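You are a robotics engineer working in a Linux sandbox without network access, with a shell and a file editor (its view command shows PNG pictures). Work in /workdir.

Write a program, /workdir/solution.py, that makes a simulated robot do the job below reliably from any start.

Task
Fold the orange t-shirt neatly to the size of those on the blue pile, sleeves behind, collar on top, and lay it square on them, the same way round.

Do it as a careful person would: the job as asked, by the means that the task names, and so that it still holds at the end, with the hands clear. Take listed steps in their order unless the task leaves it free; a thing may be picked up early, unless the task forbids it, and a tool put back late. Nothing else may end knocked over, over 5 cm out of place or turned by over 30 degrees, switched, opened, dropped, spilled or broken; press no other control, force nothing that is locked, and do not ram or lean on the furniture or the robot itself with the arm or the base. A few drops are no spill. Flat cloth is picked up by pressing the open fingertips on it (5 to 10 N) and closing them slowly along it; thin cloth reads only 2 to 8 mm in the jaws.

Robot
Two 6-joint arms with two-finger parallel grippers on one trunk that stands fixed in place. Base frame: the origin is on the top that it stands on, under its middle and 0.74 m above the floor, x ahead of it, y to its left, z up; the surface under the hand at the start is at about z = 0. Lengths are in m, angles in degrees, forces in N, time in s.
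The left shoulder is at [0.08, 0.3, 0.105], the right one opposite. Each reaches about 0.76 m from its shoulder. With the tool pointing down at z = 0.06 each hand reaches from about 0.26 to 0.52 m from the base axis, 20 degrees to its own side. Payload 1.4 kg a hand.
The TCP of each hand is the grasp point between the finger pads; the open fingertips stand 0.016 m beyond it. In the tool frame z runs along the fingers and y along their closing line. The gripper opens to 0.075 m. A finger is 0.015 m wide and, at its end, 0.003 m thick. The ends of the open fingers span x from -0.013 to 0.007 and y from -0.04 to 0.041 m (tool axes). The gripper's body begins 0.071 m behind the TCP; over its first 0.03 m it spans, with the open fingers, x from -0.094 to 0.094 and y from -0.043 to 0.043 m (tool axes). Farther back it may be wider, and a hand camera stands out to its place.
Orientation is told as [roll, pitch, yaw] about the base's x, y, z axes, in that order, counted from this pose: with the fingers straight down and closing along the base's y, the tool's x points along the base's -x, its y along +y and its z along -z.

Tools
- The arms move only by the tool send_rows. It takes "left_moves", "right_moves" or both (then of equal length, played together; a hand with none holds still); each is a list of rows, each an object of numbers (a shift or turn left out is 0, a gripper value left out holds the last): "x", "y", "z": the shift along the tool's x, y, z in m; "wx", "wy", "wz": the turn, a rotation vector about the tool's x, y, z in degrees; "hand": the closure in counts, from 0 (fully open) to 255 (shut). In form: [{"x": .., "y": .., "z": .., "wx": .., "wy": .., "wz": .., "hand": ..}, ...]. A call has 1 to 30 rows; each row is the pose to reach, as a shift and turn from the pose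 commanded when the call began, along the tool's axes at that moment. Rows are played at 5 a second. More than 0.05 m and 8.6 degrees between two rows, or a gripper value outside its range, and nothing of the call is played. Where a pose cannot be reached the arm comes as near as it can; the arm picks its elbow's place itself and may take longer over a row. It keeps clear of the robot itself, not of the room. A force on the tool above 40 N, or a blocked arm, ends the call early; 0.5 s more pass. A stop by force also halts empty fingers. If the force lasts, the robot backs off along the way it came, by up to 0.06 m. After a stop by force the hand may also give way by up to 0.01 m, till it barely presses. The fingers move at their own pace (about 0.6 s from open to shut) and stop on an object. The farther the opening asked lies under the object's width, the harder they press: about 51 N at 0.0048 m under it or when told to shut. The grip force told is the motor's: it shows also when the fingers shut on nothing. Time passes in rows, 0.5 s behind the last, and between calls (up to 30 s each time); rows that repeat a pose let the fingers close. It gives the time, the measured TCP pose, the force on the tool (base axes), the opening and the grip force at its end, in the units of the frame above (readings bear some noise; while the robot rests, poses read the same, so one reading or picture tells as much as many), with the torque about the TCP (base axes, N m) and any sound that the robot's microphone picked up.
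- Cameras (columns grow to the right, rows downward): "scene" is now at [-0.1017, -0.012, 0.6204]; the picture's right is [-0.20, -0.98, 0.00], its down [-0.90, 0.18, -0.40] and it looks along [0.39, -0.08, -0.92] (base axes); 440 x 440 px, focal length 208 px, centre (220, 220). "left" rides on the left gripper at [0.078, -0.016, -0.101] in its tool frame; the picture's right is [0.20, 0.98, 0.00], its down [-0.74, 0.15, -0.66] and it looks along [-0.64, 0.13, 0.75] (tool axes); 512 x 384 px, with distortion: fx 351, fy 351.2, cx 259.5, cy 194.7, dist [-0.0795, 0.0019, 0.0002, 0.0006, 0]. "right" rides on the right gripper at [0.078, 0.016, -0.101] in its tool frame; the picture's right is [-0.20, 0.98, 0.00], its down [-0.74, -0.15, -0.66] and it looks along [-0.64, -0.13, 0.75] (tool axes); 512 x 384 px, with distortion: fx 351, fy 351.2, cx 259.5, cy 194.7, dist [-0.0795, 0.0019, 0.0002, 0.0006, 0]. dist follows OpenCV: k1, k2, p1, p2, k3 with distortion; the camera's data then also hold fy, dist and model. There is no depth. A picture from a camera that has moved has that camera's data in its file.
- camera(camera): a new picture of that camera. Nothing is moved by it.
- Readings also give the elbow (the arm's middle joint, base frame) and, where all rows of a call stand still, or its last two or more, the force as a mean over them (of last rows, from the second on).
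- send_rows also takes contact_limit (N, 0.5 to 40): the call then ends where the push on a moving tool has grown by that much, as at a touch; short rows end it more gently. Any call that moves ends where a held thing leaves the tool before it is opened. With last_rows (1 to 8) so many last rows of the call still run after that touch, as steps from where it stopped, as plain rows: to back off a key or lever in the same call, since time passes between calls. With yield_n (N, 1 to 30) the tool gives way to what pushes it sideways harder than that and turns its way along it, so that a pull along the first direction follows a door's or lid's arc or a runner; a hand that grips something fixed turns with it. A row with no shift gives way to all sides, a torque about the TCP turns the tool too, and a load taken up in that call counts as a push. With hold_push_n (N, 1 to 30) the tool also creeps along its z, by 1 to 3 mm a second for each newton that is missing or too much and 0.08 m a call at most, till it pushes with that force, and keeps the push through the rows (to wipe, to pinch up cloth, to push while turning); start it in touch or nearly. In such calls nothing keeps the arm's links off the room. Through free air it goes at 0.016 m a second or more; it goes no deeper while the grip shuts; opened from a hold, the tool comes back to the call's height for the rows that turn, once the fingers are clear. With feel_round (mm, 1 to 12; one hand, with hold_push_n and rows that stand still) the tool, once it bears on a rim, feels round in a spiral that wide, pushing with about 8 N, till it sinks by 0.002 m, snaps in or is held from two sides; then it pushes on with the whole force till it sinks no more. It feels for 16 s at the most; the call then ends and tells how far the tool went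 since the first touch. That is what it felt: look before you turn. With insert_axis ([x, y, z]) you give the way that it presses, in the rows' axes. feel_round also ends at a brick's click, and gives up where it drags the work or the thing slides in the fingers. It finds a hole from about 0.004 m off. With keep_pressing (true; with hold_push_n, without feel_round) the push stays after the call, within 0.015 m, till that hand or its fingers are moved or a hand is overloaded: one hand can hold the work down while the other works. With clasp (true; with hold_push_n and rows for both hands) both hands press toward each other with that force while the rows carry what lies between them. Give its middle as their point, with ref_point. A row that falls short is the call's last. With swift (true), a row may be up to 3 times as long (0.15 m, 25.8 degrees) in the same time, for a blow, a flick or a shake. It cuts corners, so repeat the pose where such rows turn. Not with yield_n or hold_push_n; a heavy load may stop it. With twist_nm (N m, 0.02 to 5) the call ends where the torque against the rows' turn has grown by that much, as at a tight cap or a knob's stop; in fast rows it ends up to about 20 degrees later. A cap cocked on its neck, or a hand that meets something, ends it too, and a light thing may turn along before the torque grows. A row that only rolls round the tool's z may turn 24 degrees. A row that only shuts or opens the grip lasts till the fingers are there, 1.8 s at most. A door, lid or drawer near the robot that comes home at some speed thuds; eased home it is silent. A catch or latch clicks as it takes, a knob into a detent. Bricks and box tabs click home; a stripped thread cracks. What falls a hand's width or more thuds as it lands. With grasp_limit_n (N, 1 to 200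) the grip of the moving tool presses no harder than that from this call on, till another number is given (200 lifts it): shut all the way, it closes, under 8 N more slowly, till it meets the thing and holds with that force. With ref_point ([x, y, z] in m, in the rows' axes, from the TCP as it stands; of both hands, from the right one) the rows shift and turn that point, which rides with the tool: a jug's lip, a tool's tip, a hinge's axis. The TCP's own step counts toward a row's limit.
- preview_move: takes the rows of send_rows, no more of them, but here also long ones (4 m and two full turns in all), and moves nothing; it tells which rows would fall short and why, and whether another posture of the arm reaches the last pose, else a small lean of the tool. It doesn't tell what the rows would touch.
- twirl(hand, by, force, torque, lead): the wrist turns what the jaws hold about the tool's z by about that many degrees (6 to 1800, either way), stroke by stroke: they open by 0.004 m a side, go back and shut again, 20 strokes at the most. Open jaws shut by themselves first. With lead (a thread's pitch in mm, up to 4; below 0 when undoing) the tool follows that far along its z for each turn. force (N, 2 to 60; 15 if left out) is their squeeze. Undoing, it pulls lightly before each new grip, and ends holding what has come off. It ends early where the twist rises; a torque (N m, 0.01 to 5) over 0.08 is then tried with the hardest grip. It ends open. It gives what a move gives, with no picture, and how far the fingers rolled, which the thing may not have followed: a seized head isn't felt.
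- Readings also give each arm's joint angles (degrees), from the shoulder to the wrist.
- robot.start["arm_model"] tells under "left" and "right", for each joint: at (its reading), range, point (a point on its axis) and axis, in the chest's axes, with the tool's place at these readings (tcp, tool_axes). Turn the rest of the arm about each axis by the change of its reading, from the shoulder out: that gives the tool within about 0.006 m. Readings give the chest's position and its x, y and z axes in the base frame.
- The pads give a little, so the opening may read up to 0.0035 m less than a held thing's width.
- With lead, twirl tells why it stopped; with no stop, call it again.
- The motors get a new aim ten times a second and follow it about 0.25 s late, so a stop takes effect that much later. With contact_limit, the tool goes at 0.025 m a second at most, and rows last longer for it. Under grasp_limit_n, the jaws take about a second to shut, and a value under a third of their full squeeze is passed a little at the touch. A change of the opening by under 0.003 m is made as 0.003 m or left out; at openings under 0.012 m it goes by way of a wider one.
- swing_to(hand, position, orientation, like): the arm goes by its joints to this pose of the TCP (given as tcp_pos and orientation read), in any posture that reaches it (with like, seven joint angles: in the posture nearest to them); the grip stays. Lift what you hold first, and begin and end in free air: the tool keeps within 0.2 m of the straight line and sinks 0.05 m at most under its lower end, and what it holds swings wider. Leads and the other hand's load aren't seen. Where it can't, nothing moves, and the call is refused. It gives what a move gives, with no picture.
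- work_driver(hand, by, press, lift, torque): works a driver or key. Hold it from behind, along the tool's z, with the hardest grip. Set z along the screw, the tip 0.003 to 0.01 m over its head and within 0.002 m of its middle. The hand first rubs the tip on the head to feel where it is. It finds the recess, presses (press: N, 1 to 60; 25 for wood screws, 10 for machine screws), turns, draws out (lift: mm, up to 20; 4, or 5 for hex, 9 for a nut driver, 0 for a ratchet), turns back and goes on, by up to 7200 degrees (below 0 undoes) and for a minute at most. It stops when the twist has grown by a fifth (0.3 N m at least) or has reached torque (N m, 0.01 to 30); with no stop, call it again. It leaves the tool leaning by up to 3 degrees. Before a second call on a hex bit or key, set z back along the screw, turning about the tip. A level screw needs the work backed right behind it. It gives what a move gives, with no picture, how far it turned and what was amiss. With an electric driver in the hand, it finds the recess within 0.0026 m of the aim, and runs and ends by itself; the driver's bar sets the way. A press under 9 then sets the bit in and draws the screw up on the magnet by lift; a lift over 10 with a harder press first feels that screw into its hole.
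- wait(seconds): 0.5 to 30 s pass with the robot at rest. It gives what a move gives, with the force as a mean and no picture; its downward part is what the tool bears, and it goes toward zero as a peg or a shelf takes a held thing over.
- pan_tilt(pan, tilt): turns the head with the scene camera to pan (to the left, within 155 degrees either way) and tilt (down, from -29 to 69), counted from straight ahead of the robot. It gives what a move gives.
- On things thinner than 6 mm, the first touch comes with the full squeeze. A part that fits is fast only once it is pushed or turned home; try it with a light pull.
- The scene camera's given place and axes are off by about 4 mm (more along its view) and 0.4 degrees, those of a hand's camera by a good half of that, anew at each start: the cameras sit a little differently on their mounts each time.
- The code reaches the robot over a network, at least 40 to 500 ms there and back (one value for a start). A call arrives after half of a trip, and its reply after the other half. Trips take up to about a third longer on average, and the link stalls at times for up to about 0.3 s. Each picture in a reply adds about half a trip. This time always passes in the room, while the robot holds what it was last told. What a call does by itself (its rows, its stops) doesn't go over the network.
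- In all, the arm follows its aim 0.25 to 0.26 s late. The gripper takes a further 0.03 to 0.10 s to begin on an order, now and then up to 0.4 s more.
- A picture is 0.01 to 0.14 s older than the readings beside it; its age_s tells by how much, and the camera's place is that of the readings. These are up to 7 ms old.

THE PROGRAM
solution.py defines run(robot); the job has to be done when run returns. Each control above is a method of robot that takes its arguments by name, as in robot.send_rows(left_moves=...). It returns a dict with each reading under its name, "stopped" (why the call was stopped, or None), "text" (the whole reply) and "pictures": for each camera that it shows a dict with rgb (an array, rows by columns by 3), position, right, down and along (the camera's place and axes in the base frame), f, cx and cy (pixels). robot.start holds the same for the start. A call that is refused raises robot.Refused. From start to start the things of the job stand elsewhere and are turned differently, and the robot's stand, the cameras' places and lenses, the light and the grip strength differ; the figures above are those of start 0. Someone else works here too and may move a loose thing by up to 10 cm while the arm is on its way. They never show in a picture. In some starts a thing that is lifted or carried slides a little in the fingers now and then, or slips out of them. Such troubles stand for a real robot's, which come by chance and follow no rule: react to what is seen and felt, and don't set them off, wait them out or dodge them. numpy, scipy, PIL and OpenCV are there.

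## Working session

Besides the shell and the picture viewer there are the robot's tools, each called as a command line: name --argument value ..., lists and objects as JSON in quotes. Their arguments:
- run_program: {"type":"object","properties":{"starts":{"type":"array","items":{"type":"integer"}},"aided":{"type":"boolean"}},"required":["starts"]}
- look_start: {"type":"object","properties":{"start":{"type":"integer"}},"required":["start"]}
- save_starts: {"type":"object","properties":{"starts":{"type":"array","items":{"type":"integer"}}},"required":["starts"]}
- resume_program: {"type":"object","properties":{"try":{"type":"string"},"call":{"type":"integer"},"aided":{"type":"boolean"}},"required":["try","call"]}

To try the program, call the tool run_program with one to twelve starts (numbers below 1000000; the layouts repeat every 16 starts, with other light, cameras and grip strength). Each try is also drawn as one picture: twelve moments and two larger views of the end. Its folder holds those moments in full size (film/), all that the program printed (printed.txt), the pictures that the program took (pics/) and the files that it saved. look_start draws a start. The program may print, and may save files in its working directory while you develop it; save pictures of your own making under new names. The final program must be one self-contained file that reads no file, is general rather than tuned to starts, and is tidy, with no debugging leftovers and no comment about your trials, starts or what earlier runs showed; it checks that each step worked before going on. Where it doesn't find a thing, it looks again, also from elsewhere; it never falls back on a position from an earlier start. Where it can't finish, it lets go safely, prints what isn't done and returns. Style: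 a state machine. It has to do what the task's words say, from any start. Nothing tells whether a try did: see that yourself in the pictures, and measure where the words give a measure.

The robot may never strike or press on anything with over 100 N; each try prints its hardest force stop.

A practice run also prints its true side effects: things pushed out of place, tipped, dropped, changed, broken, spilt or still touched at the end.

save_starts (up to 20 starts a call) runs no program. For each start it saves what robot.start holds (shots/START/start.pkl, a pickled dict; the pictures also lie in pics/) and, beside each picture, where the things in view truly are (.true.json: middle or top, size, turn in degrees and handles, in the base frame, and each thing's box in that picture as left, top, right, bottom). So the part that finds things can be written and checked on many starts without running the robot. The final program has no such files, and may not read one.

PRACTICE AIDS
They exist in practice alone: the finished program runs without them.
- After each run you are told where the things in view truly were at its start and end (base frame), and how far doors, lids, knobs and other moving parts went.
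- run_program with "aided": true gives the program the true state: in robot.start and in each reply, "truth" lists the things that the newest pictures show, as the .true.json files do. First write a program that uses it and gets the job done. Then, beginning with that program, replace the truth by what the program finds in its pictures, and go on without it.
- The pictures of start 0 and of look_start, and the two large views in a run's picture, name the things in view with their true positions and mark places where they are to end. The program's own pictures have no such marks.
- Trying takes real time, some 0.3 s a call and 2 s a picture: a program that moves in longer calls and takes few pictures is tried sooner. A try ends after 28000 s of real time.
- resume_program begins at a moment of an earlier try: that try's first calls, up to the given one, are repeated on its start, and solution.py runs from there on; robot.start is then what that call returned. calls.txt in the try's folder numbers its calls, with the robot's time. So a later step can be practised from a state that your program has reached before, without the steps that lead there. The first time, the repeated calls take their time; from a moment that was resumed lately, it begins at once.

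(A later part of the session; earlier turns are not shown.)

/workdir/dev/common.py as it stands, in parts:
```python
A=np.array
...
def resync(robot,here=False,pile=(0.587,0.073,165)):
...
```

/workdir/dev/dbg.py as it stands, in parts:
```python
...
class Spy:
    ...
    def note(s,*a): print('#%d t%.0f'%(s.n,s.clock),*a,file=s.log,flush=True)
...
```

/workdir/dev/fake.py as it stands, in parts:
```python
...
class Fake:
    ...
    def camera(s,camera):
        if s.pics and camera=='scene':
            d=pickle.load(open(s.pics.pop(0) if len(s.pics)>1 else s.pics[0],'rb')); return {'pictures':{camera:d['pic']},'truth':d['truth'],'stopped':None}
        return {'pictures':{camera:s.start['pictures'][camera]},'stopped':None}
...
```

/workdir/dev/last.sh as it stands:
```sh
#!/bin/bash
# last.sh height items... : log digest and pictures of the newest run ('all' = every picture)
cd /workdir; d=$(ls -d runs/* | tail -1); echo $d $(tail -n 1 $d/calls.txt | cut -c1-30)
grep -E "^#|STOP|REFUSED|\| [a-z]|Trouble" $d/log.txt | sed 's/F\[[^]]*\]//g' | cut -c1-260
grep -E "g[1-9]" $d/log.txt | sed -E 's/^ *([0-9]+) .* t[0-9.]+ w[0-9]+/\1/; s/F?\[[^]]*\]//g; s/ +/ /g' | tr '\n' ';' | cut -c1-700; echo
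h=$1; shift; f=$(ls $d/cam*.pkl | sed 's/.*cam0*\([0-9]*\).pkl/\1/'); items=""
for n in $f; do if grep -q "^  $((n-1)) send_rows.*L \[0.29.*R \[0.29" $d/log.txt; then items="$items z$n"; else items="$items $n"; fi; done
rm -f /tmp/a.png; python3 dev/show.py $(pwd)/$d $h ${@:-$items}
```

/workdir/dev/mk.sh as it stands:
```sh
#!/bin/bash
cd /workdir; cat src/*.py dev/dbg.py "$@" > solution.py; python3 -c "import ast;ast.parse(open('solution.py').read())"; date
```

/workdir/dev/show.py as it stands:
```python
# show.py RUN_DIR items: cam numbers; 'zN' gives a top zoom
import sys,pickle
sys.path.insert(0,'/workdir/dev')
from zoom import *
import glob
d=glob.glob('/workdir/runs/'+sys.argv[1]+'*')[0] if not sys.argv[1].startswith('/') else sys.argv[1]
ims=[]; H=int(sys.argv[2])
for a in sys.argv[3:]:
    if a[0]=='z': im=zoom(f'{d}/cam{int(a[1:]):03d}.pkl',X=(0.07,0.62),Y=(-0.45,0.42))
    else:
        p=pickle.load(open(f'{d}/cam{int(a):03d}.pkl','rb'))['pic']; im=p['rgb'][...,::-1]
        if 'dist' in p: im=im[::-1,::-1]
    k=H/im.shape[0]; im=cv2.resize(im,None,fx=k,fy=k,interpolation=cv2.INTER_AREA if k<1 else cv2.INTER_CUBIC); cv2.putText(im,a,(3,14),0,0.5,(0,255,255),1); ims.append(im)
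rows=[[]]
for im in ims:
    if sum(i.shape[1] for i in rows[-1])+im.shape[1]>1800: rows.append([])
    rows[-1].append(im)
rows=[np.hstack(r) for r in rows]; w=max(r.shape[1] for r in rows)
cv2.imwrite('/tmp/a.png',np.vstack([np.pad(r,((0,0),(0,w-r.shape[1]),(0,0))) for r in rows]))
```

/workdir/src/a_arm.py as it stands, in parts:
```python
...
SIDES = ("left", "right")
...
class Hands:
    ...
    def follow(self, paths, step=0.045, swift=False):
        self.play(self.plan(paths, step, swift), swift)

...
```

View /tmp/a.png

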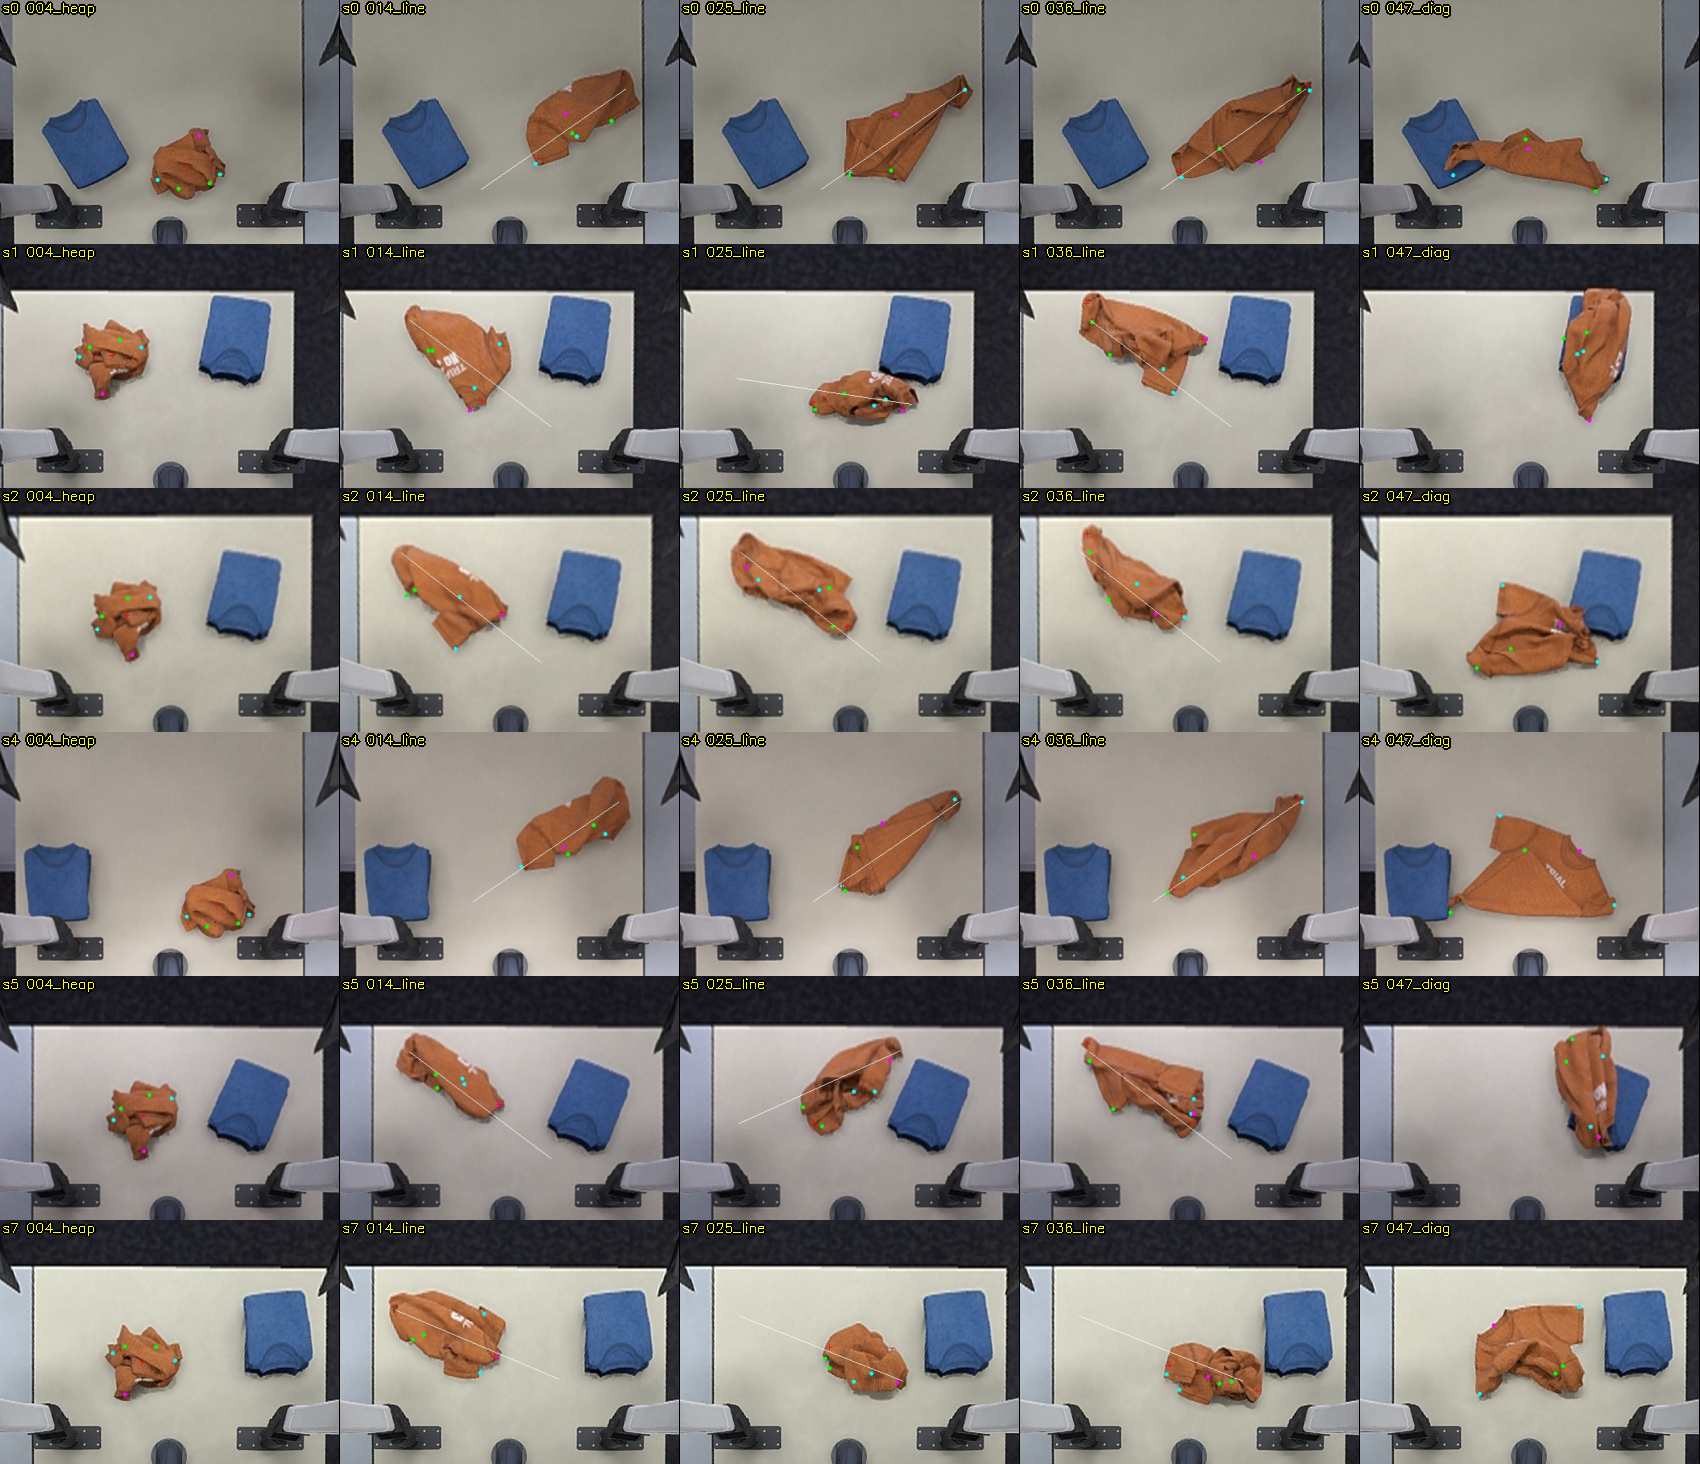

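```bash
cd /workdir; cat > dev/exp30.py <<'E'
def run(robot):
    robot,H=resync(robot,here=True,pile=(0.398,0.166,112))
    try:
        sg={'left':1,'right':-1}; off=0.08; F={s:H.aim[s][1] for s in SIDES}
        def go(pts,**k): H.follow({s:[(A([x,y+sg[s]*off,z]),F[s],None) for x,y,z in pts] for s in SIDES},**k)
        go([(0.38,-0.12,0.17),(0.29,-0.15,0.31)],step=0.04)
        y=-0.15
        for z in (0.335,0.35,0.365,0.38):
            go([(0.29,y,z)],step=0.04); robot.camera(camera='scene')
            y=-0.15 if y>-0.1 else 0.02
            go([(0.29,y,z)],step=0.04); robot.camera(camera='scene')
        go([(0.33,y,0.35),(0.42,y,0.28)],step=0.04); robot.camera(camera='scene')
    except Exception as e:
        robot.note('EXC',traceback.format_exc()); print('EXC',e)
E
dev/mk.sh dev/common.py dev/exp30.py
```

```text
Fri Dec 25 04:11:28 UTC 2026
```

resume_program --try "062_start11" --call 155 --aided true

```text
start 11: the program ran to its end; ended at 230 s after 22 calls; force stops 0; side effects: trial pile was pushed out of place; trial tee is still touched; picture: runs/064_start11/film.png
truly, at the start (base frame, m): orange t-shirt middle [0.16, 0.06, 0.028], its own corners (two of the hem, then the upper outer ends) [[0.184, 0.121, 0.002], [0.094, 0.101, 0.002], [0.064, 0.074, 0.001], [0.246, 0.096, 0.001]], the middle of its top edge [0.13, -0.037, 0.002], 21% lying open; folded blue t-shirt middle [0.587, 0.073, 0.031], turned 165.0 degrees; folded blue t-shirt middle [0.587, 0.064, 0.01], turned 162.0 degrees
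truly, at the end (base frame, m): orange t-shirt middle [0.373, -0.139, 0.131], its own corners (two of the hem, then the upper outer ends) [[0.235, -0.15, 0.012], [0.24, -0.052, 0.002], [0.364, -0.128, 0.188], [0.424, -0.162, 0.198]], the middle of its top edge [0.43, -0.141, 0.289], 25% lying open; folded blue t-shirt middle [0.398, 0.166, 0.031], turned 112.0 degrees; folded blue t-shirt middle [0.403, 0.148, 0.01], turned 113.0 degrees
```

```bash
cd /workdir; dev/last.sh 350; grep "scene" $(ls -d runs/* | tail -1)/log.txt | cut -c1-250
```

```text
runs/064_start11 177 230.0 s camera
2 L w0.0040 g18;3 R w0.0025 g55;4 L w0.0040 g17 R w0.0023 g55 n=10;5 L w0.0040 g17 R w0.0023 g55 n=4;7 L w0.0040 g17 R w0.0023 g55 n=6;9 L w0.0040 g17 R w0.0023 g55 n=1;11 L w0.0040 g17 R w0.0023 g55 n=5;13 L w0.0040 g18 R w0.0023 g55 n=2;15 L w0.0040 g18 R w0.0023 g55 n=6;17 L w0.0040 g17 R w0.0023 g55 n=2;19 L w0.0040 g17 R w0.0023 g55 n=6;21 L w0.0040 g18 R w0.0023 g55 n=7;

  6 camera t216.8 w43 scene oc [[0.154, -0.165, 0.012], [0.178, -0.071, 0.007], [0.302, -0.192, 0.269], [0.277, -0.144, 0.255]] neck [0.297, -0.138, 0.343] open 0.2 top 0.354
  8 camera t218.7 w52 scene oc [[0.218, -0.052, 0.012], [0.189, 0.043, 0.007], [0.238, 0.02, 0.242], [0.245, -0.002, 0.245]] neck [0.289, 0.021, 0.341] open 0.16 top 0.356
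  10 camera t219.6 w56 scene oc [[0.218, -0.051, 0.012], [0.19, 0.044, 0.007], [0.241, 0.02, 0.256], [0.26, -0.002, 0.257]] neck [0.289, 0.022, 0.356] open 0.16 top 0.371
  12 camera t221.4 w64 scene oc [[0.198, -0.133, 0.012], [0.244, -0.045, 0.007], [0.241, -0.155, 0.258], [0.303, -0.16, 0.248]] neck [0.303, -0.14, 0.35] open 0.15 top 0.37
  14 camera t222.7 w69 scene oc [[0.202, -0.135, 0.012], [0.243, -0.047, 0.007], [0.235, -0.137, 0.263], [0.303, -0.161, 0.264]] neck [0.296, -0.143, 0.363] open 0.14 top 0.386
  16 camera t224.7 w79 scene oc [[0.228, -0.034, 0.012], [0.216, 0.065, 0.007], [0.238, 0.033, 0.265], [0.249, -0.009, 0.274]] neck [0.286, 0.023, 0.372] open 0.13 top 0.386
  18 camera t225.8 w84 scene oc [[0.226, -0.025, 0.01], [0.196, 0.075, 0.009], [0.234, 0.032, 0.287], [0.248, -0.009, 0.291]] neck [0.289, 0.023, 0.39] open 0.13 top 0.404
  20 camera t227.7 w92 scene oc [[0.229, -0.147, 0.011], [0.234, -0.048, 0.003], [0.234, -0.129, 0.282], [0.298, -0.159, 0.28]] neck [0.301, -0.142, 0.386] open 0.12 top 0.403
  22 camera t229.9 w103 scene oc [[0.235, -0.15, 0.012], [0.24, -0.052, 0.002], [0.364, -0.13, 0.189], [0.425, -0.162, 0.198]] neck [0.43, -0.141, 0.289] open 0.24 top 0.306
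```

View /tmp/a.png

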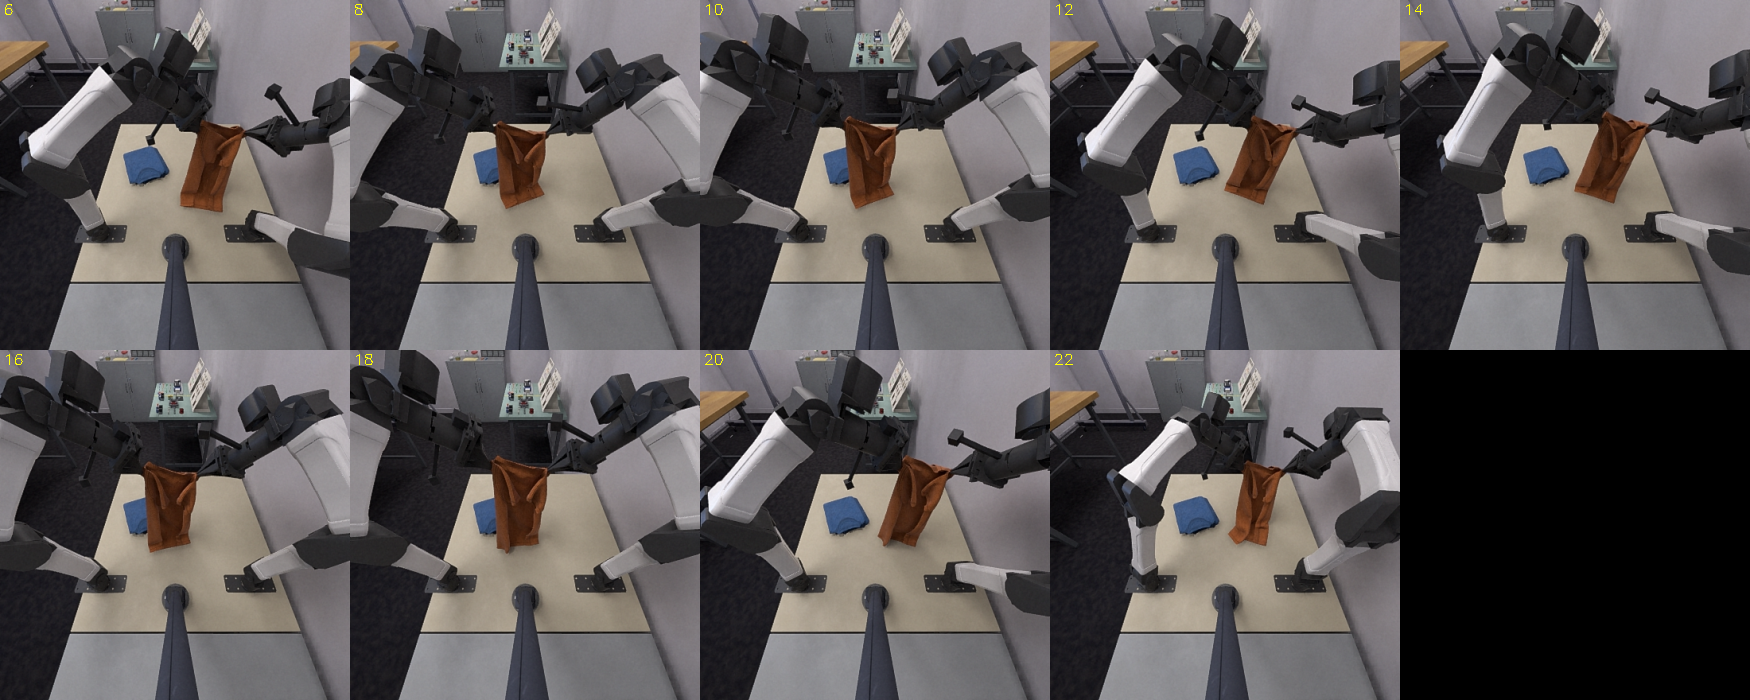

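```bash
cd /workdir && ls . src dev | head -120 && cat src/a_arm.py
```

```text
.:
dev
pics
runs
shots
solution.py
src
start0

dev:
__pycache__
a_arm_old.txt
calib.py
common.py
common_old.txt
crop.py
dbg.py
exp1.py
exp10.py
exp11.py
exp12.py
exp13.py
exp14.py
exp15.py
exp16.py
exp17.py
exp18.py
exp19.py
exp2.py
exp20.py
exp21.py
exp22.py
exp23.py
exp24.py
exp25.py
exp26.py
exp27.py
exp28.py
exp29.py
exp3.py
exp30.py
exp4.py
exp5.py
exp6.py
exp7.py
exp8.py
exp9.py
fake.py
feas.py
feas2.py
fitcol.py
fitcol2.py
fitcol3.py
kin.py
last.sh
lib0.py
mk.sh
mont.py
reachmap.py
sheet.py
show.py
t_kin.py
t_ref.py
top.py
tr.py
zoom.py

src:
a_arm.py
b_see.py
import cv2
import numpy as np
from scipy import ndimage, optimize
from scipy.spatial.transform import Rotation

# ---------------------------------------------------------------- the arms

SIDES = ("left", "right")
ARM_BASE = {"left": np.array([0.06, 0.3]), "right": np.array([0.06, -0.3])}
SHOULDER = np.array([0.02, 0.105])          # out from the first axis, and up
UPPER_ARM, FOREARM, FOREARM_BEND = 0.264, 0.2522, np.radians(13.76)
WRIST_LINK = 0.074
TIP_BEYOND_TCP = 0.016
WRIST_TO_TIP = np.array([0.044, 0.0, 0.166 + TIP_BEYOND_TCP])   # tool axes
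JOINT_LOW = np.radians([-140, -60, 20, -85, -80, -114])
JOINT_HIGH = np.radians([140, 115, 168, 85, 80, 114])
TOOL_DOWN = np.diag([-1.0, 1.0, -1.0])
TOOL_AHEAD = np.array([[0.0, 0, 1], [0, 1, 0], [-1, 0, 0]])
FULL_OPENING = 0.075
ELBOW_SIDEWAYS = 0.365                      # the elbows stay over the robot's own top
HAND_BALLS = np.array([[0, 0, -0.03], [-0.045, 0, -0.1], [0.08, 0, -0.124], -WRIST_TO_TIP])
HAND_RADII = np.array([0.025, 0.075, 0.02, 0.055])
GRIPPER_BALLS = np.array([[0, 0.035, -0.015], [0, -0.035, -0.015], [-0.078, 0.052, -0.073], [-0.078, -0.052, -0.073],
                          [-0.06, 0, -0.1], [-0.01, 0.055, -0.085], [-0.01, -0.055, -0.085], [0.087, -0.02, -0.122],
                          [-0.045, 0, -0.176]])          # of the left hand; the right one mirrors it
ARM_RADII = np.array([0.018, 0.018, 0.019, 0.019, 0.036, 0.018, 0.018, 0.016, 0.041,    # gripper
                      0.042, 0.049, 0.09, 0.08])                                        # wrist, upper arm
HULL_BALLS = np.array([[0, 0, -0.1], [-0.075, 0, -0.1], [0.08, 0, -0.124], -WRIST_TO_TIP])  # housing, camera, wrist
HULL_RADII = np.array([0.05, 0.025, 0.028, 0.048])
ARM_ROOM = 0.006                            # kept free between the arms
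HEAD_POST = np.array([[-0.028, 0, 0], [-0.228, 0, 0.5]])
ROW_TURN = np.radians(8.1)
STATION_GAP = 0.05                          # the wrist is checked this often along a path
WRIST_OFFSETS = np.radians(np.stack(np.meshgrid(
    np.arange(-50, 121, 10), np.arange(-45, 46, 15), np.arange(-45, 46, 15)), -1).reshape(-1, 3))


class Trouble(Exception):
    """A step that cannot be carried out as planned."""


def unit(v):
    v = np.asarray(v, float)
    return v / (np.linalg.norm(v, axis=-1, keepdims=True) + 1e-12)


def heading(v):
    return np.arctan2(v[1], v[0])


def direction(angle):
    return np.array([np.cos(angle), np.sin(angle)])


def left_of(v):
    return np.array([-v[1], v[0]])


def at(xy, z):
    return np.array([xy[0], xy[1], z])


def turned(axis, angle):
    return Rotation.from_rotvec(unit(axis) * np.asarray(angle, float)[..., None]).as_matrix()


def resampled(values, given, wanted):
    return np.stack([np.interp(wanted, given, column) for column in values.T], -1)


def tool_frame(yaw, tilt):
    """Tool axes with the fingers leaning by tilt toward yaw and closing level, across yaw."""
    angles = np.stack(np.broadcast_arrays(-np.asarray(tilt, float), yaw), -1)
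    return Rotation.from_euler("yz", angles).as_matrix() @ TOOL_DOWN


def solve_arm(side, tip, frame):
    """Closed-form inverse kinematics for any number of poses: joints, reachable, elbow, wrist."""
    wrist = tip - frame @ WRIST_TO_TIP
    out = wrist[..., :2] - ARM_BASE[side]
    swing = np.arctan2(out[..., 1], out[..., 0])
    ahead = np.stack([np.cos(swing), np.sin(swing), 0 * swing], -1)
    across = np.stack([-np.sin(swing), np.cos(swing), 0 * swing], -1)
    fingers = frame[..., 2]
    splay = np.arcsin(np.clip((fingers * across).sum(-1), -1, 1))
    pitch = np.arctan2(fingers[..., 2], (fingers * ahead).sum(-1))
    r = np.linalg.norm(out, axis=-1) - WRIST_LINK * np.cos(pitch) - SHOULDER[0]
    z = wrist[..., 2] - WRIST_LINK * np.sin(pitch) - SHOULDER[1]
    cos_bend = (r * r + z * z - UPPER_ARM ** 2 - FOREARM ** 2) / (2 * UPPER_ARM * FOREARM)
    bend = np.arccos(np.clip(cos_bend, -1, 1))
    upper = np.arctan2(z, r) + np.arctan2(FOREARM * np.sin(bend), UPPER_ARM + FOREARM * np.cos(bend))
    fore = upper - bend - FOREARM_BEND
    below = ahead * np.sin(pitch)[..., None] - np.cos(pitch)[..., None] * [0, 0, 1]
    roll = np.arctan2(-(frame[..., 1] * below).sum(-1), (frame[..., 0] * below).sum(-1))
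    joints = np.stack([swing, np.pi / 2 - upper, bend + FOREARM_BEND, fore - pitch, splay, roll], -1)
    elbow = at(ARM_BASE[side], SHOULDER[1]) + ahead * (SHOULDER[0] + UPPER_ARM * np.cos(upper))[..., None]
    elbow[..., 2] += UPPER_ARM * np.sin(upper)
    reachable = ((joints > JOINT_LOW) & (joints < JOINT_HIGH)).all(-1) & (np.abs(cos_bend) < 0.96)
    reachable &= np.abs(elbow[..., 1]) < ELBOW_SIDEWAYS
    return joints, reachable, elbow, wrist


def distance_to_segment(points, a, b):
    along, offset = (b - a)[..., None, :], points - a[..., None, :]
    t = np.clip((offset * along).sum(-1) / (along * along).sum(-1), 0, 1)
    return np.linalg.norm(offset - t[..., None] * along, axis=-1)


def balls_on_hand(tip, frame, centres):
    return tip[..., None, :] + np.swapaxes(frame @ centres.T, -1, -2)


def arm_balls(side, tip, frame):
    joints, _, elbow, wrist = solve_arm(side, tip, frame)
    swing, pitch = joints[..., 0], np.pi / 2 - joints[..., 1:4].sum(-1)
    link = np.stack([np.cos(swing) * np.cos(pitch), np.sin(swing) * np.cos(pitch), np.sin(pitch)], -1)
    back = np.stack([-np.cos(swing) * np.sin(pitch), -np.sin(swing) * np.sin(pitch), np.cos(pitch)], -1)
    upper_arm = elbow + 0.6 * (at(ARM_BASE[side], SHOULDER[1]) - elbow)
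    gripper = balls_on_hand(tip, frame, GRIPPER_BALLS * [1, np.sign(ARM_BASE[side][1]), 1])
    return np.concatenate([gripper, np.stack([wrist + 0.065 * back, wrist - 0.072 * link, elbow, upper_arm], -2)], -2)


def room_between(balls, others):
    """The gap between two arms, each given by its balls."""
    gaps = np.linalg.norm(balls[..., :, None, :] - others[..., None, :, :], axis=-1)
    return (gaps - ARM_RADII[:, None] - ARM_RADII).min((-1, -2))


def room_to_body(side, tip, frame, elbow):
    """How far the hand stays from its own arm and from the head's post."""
    balls, foot = balls_on_hand(tip, frame, HAND_BALLS), at(ARM_BASE[side], 0.0)
    shoulder = at(ARM_BASE[side], SHOULDER[1])
    gaps = np.minimum.reduce([distance_to_segment(balls, foot, shoulder) - 0.058,
                              distance_to_segment(balls, shoulder, elbow) - 0.045,
                              distance_to_segment(balls, *HEAD_POST) - 0.094])
    return (gaps - HAND_RADII).min(-1)


class Oblong:
    """A rectangle on the table; axis points along its length."""

    def __init__(self, centre, axis, length, width):
        self.centre, self.axis, self.length, self.width = np.asarray(centre, float), unit(axis), length, width

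    def point(self, along, across):
        return self.centre + along * self.axis + across * left_of(self.axis)

    def distance(self, xy):
        """Distance from its border, negative inside."""
        beyond = np.abs((xy - self.centre) @ np.c_[self.axis, left_of(self.axis)]) - [self.length / 2, self.width / 2]
        return np.linalg.norm(np.maximum(beyond, 0), axis=-1) + np.minimum(beyond.max(-1), 0)


class Table:
    """What stands round the hands: the top with its far edge, the room at the sides, and the pile."""

    def __init__(self):
        self.far, self.room = 0.5, {side: 0.42 for side in SIDES}
        self.pile, self.pile_top = None, 0.042

    def usable(self, side, tip, frame):
        _, reachable, elbow, _ = solve_arm(side, tip, frame)
        hull = balls_on_hand(tip, frame, HULL_BALLS)
        gaps = [hull[..., 2], self.room["left"] - hull[..., 1], self.room["right"] + hull[..., 1]]
        if self.pile is not None:
            gaps.append(np.hypot(np.maximum(self.pile.distance(hull[..., :2]), 0),
                                 np.maximum(hull[..., 2] - self.pile_top, 0)))
        clear = (np.min(gaps, 0) - HULL_RADII).min(-1) > 0.006
        return reachable & clear & (room_to_body(side, tip, frame, elbow) > 0.02)


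def wrist_angles(side, tip, frame):
    """Pitch in the arm's plane, splay out of it and roll, the last two kept within their ranges."""
    joints = solve_arm(side, tip, frame)[0]
    pitch = np.pi / 2 - joints[1] - joints[2] - joints[3]
    return np.r_[pitch, np.clip(joints[4:], JOINT_LOW[4:] + 1e-3, JOINT_HIGH[4:] - 1e-3)]


def wrist_frame(side, tip, angles):
    local = Rotation.from_euler("YZX", angles.reshape(-1, 3) * [-1, 1, 1]).as_matrix() @ TOOL_AHEAD
    local = local.reshape(*angles.shape, 3)
    out = tip[..., :2] - ARM_BASE[side]
    aside = np.clip((local @ WRIST_TO_TIP)[..., 1] / np.linalg.norm(out, axis=-1), -1, 1)
    swing = np.arctan2(out[..., 1], out[..., 0]) - np.arcsin(aside)
    return Rotation.from_euler("z", swing.reshape(-1, 1)).as_matrix().reshape(local.shape) @ local


def eased_wrist(table, side, tips, wanted, others):
    """Wrist angles along a path that keep it in reach and clear, as near to the wanted ones as may be."""
    angles = wanted[1:, None] + WRIST_OFFSETS
    spots = np.broadcast_to(tips[1:, None], angles.shape)
    frames = wrist_frame(side, spots, angles)
    usable = table.usable(side, spots, frames)
    offsets, totals, trail = np.zeros((1, 3)), np.zeros(1), []
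    for k, good in enumerate(usable):
        if not good.any():
            raise Trouble(f"the {side} hand cannot reach {tips[k + 1].round(3)}")
        options = WRIST_OFFSETS[good]
        cost = (options ** 2).sum(-1) * (10 if tips[k + 1, 2] < 0.03 else 1)
        if others is not None:
            room = room_between(arm_balls(side, spots[k, good], frames[k, good]), others[k + 1])
            cost = cost + 400 * np.maximum(0, ARM_ROOM + 0.012 - room)
        best = cost.argsort()[:150]
        steps = totals[:, None] + 4 * ((offsets[:, None] - options[best]) ** 2).sum(-1)
        offsets, totals = options[best], steps.min(0) + cost[best]
        trail.append((offsets, steps.argmin(0)))
    eased, choice = wanted.copy(), totals.argmin()
    for k in range(len(trail), 0, -1):
        eased[k] += trail[k - 1][0][choice]
        choice = trail[k - 1][1][choice]
    return eased


def other(side):
    return SIDES[1 - SIDES.index(side)]


class Hands:
    """Moves the fingertips along paths in the base frame and keeps track of the commanded poses."""

    def __init__(self, robot, table):
        self.robot, self.table = robot, table
        self.reading = robot.start
        self.aim = {side: self.measured(side) for side in SIDES}
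        self.opening = {side: FULL_OPENING for side in SIDES}

    def measured(self, side):
        frame = Rotation.from_euler("xyz", self.reading[side + "_orientation"], degrees=True).as_matrix() @ TOOL_DOWN
        return np.array(self.reading[side + "_tcp_pos"]) + TIP_BEYOND_TCP * frame[:, 2], frame

    def tip(self, side):
        return self.aim[side][0].copy()

    def width(self, side):
        return self.reading[side + "_gripper_width"]

    def swing(self, side, tip, frame):
        angles = Rotation.from_matrix(frame @ TOOL_DOWN).as_euler("xyz", degrees=True)
        tcp = tip - TIP_BEYOND_TCP * frame[:, 2]
        self.reading = self.robot.swing_to(hand=side, position=tcp.tolist(), orientation=angles.tolist())
        self.aim[side] = (tip, frame)

    def plan(self, paths, step=0.045, swift=False):
        """Rows for paths: per hand, equally many waypoints (tip, frame or None, opening or None)."""
        states = {side: self._states(side, path) for side, path in paths.items()}
        lengths = np.max([np.linalg.norm(np.diff(state[:, :3], axis=0), axis=1) for state in states.values()], 0)
        corners = np.r_[0, np.cumsum(np.ceil(lengths / STATION_GAP + 1e-6))].astype(int)
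        states = {side: resampled(state, corners, np.arange(corners[-1] + 1)) for side, state in states.items()}
        self._ease(states)
        fine = np.linspace(0, corners[-1], 8 * corners[-1] + 1)
        sizes = np.max([self._row_sizes(side, resampled(state, np.arange(len(state)), fine), step, swift)
                        for side, state in states.items()], 0)
        progress = np.r_[0, np.cumsum(sizes + 1e-6)]
        marks = [np.linspace(a, b, int(b - a + 0.999) + 1 + (b - a < 1e-3))[1:]
                 for a, b in zip(progress[8 * corners[:-1]], progress[8 * corners[1:]])]
        times = np.interp(np.concatenate(marks), progress, fine)
        states = {side: resampled(state, np.arange(len(state)), times) for side, state in states.items()}
        if self._room(states).min() < min(ARM_ROOM, self._room({}).min() - 0.002):
            raise Trouble("the arms would come too near each other")
        return {side: list(zip(*self._poses(side, state), state[:, 6])) for side, state in states.items()}

    def _states(self, side, path):
        """Tip, wrist angles and opening: as they are now, then at each waypoint."""
        (tip, frame), opening = self.aim[side], self.opening[side]
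        states = [np.r_[tip, wrist_angles(side, tip, frame), opening]]
        for tip, new_frame, new_opening in path:
            frame = frame if new_frame is None else new_frame
            opening = opening if new_opening is None else new_opening
            states.append(np.r_[tip, wrist_angles(side, np.asarray(tip, float), frame), opening])
        return np.array(states)

    @staticmethod
    def _poses(side, state):
        return state[:, :3], wrist_frame(side, state[:, :3], state[:, 3:6])

    def _balls(self, side, states):
        return arm_balls(side, *(self._poses(side, states[side]) if side in states else self.aim[side]))

    def _room(self, states):
        return room_between(*(self._balls(side, states) for side in SIDES))

    def _ease(self, states):
        """Turns the wrists away from what was asked where the reach or the other arm needs it."""
        wanted = {side: state[:, 3:6].copy() for side, state in states.items()}
        for side, state in states.items():
            if not self.table.usable(side, *self._poses(side, state[1:])).all():
                state[:, 3:6] = eased_wrist(self.table, side, state[:, :3], wanted[side], None)
        for side in 2 * list(states):
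            if self._room(states)[1:].min() > ARM_ROOM + 0.004:
                return
            others = np.broadcast_to(self._balls(other(side), states), (len(states[side]), len(ARM_RADII), 3))
            states[side][:, 3:6] = eased_wrist(self.table, side, states[side][:, :3], wanted[side], others)

    def _row_sizes(self, side, state, step, swift):
        tips, frames = self._poses(side, state)
        shifts = np.linalg.norm(np.diff(tips - TIP_BEYOND_TCP * frames[:, :, 2], axis=0), axis=1)
        turns = Rotation.from_matrix(np.swapaxes(frames[:-1], 1, 2) @ frames[1:]).magnitude()
        return np.maximum(shifts / step, turns / (3 * ROW_TURN if swift else ROW_TURN))

    def follow(self, paths, step=0.045, swift=False):
        self.play(self.plan(paths, step, swift), swift)

    def play(self, rows, swift=False):
        for first in range(0, len(next(iter(rows.values()))), 30):
            call = {"swift": True} if swift else {}
            for side, part in rows.items():
                part = part[first:first + 30]
                call[side + "_moves"] = [self._row(side, *pose) for pose in part]
                self.aim[side], self.opening[side] = part[-1][:2], part[-1][2]
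            self.reading = self.robot.send_rows(**call)
            if self.reading["stopped"] or "out of reach" in self.reading["text"]:
                for side in rows:
                    self.aim[side] = self.measured(side)
                raise Trouble(f"a move ended early: {self.reading['stopped'] or 'out of reach'}")

    def _row(self, side, tip, frame, opening):
        tip0, frame0 = self.aim[side]
        shift = frame0.T @ (tip - tip0 - TIP_BEYOND_TCP * (frame - frame0)[:, 2])
        turn = Rotation.from_matrix(frame0.T @ frame).as_rotvec(degrees=True)
        values = [*shift, *turn, np.clip(255 * (1 - opening / FULL_OPENING), 0, 255)]
        return dict(zip(("x", "y", "z", "wx", "wy", "wz", "hand"), map(float, values)))
```

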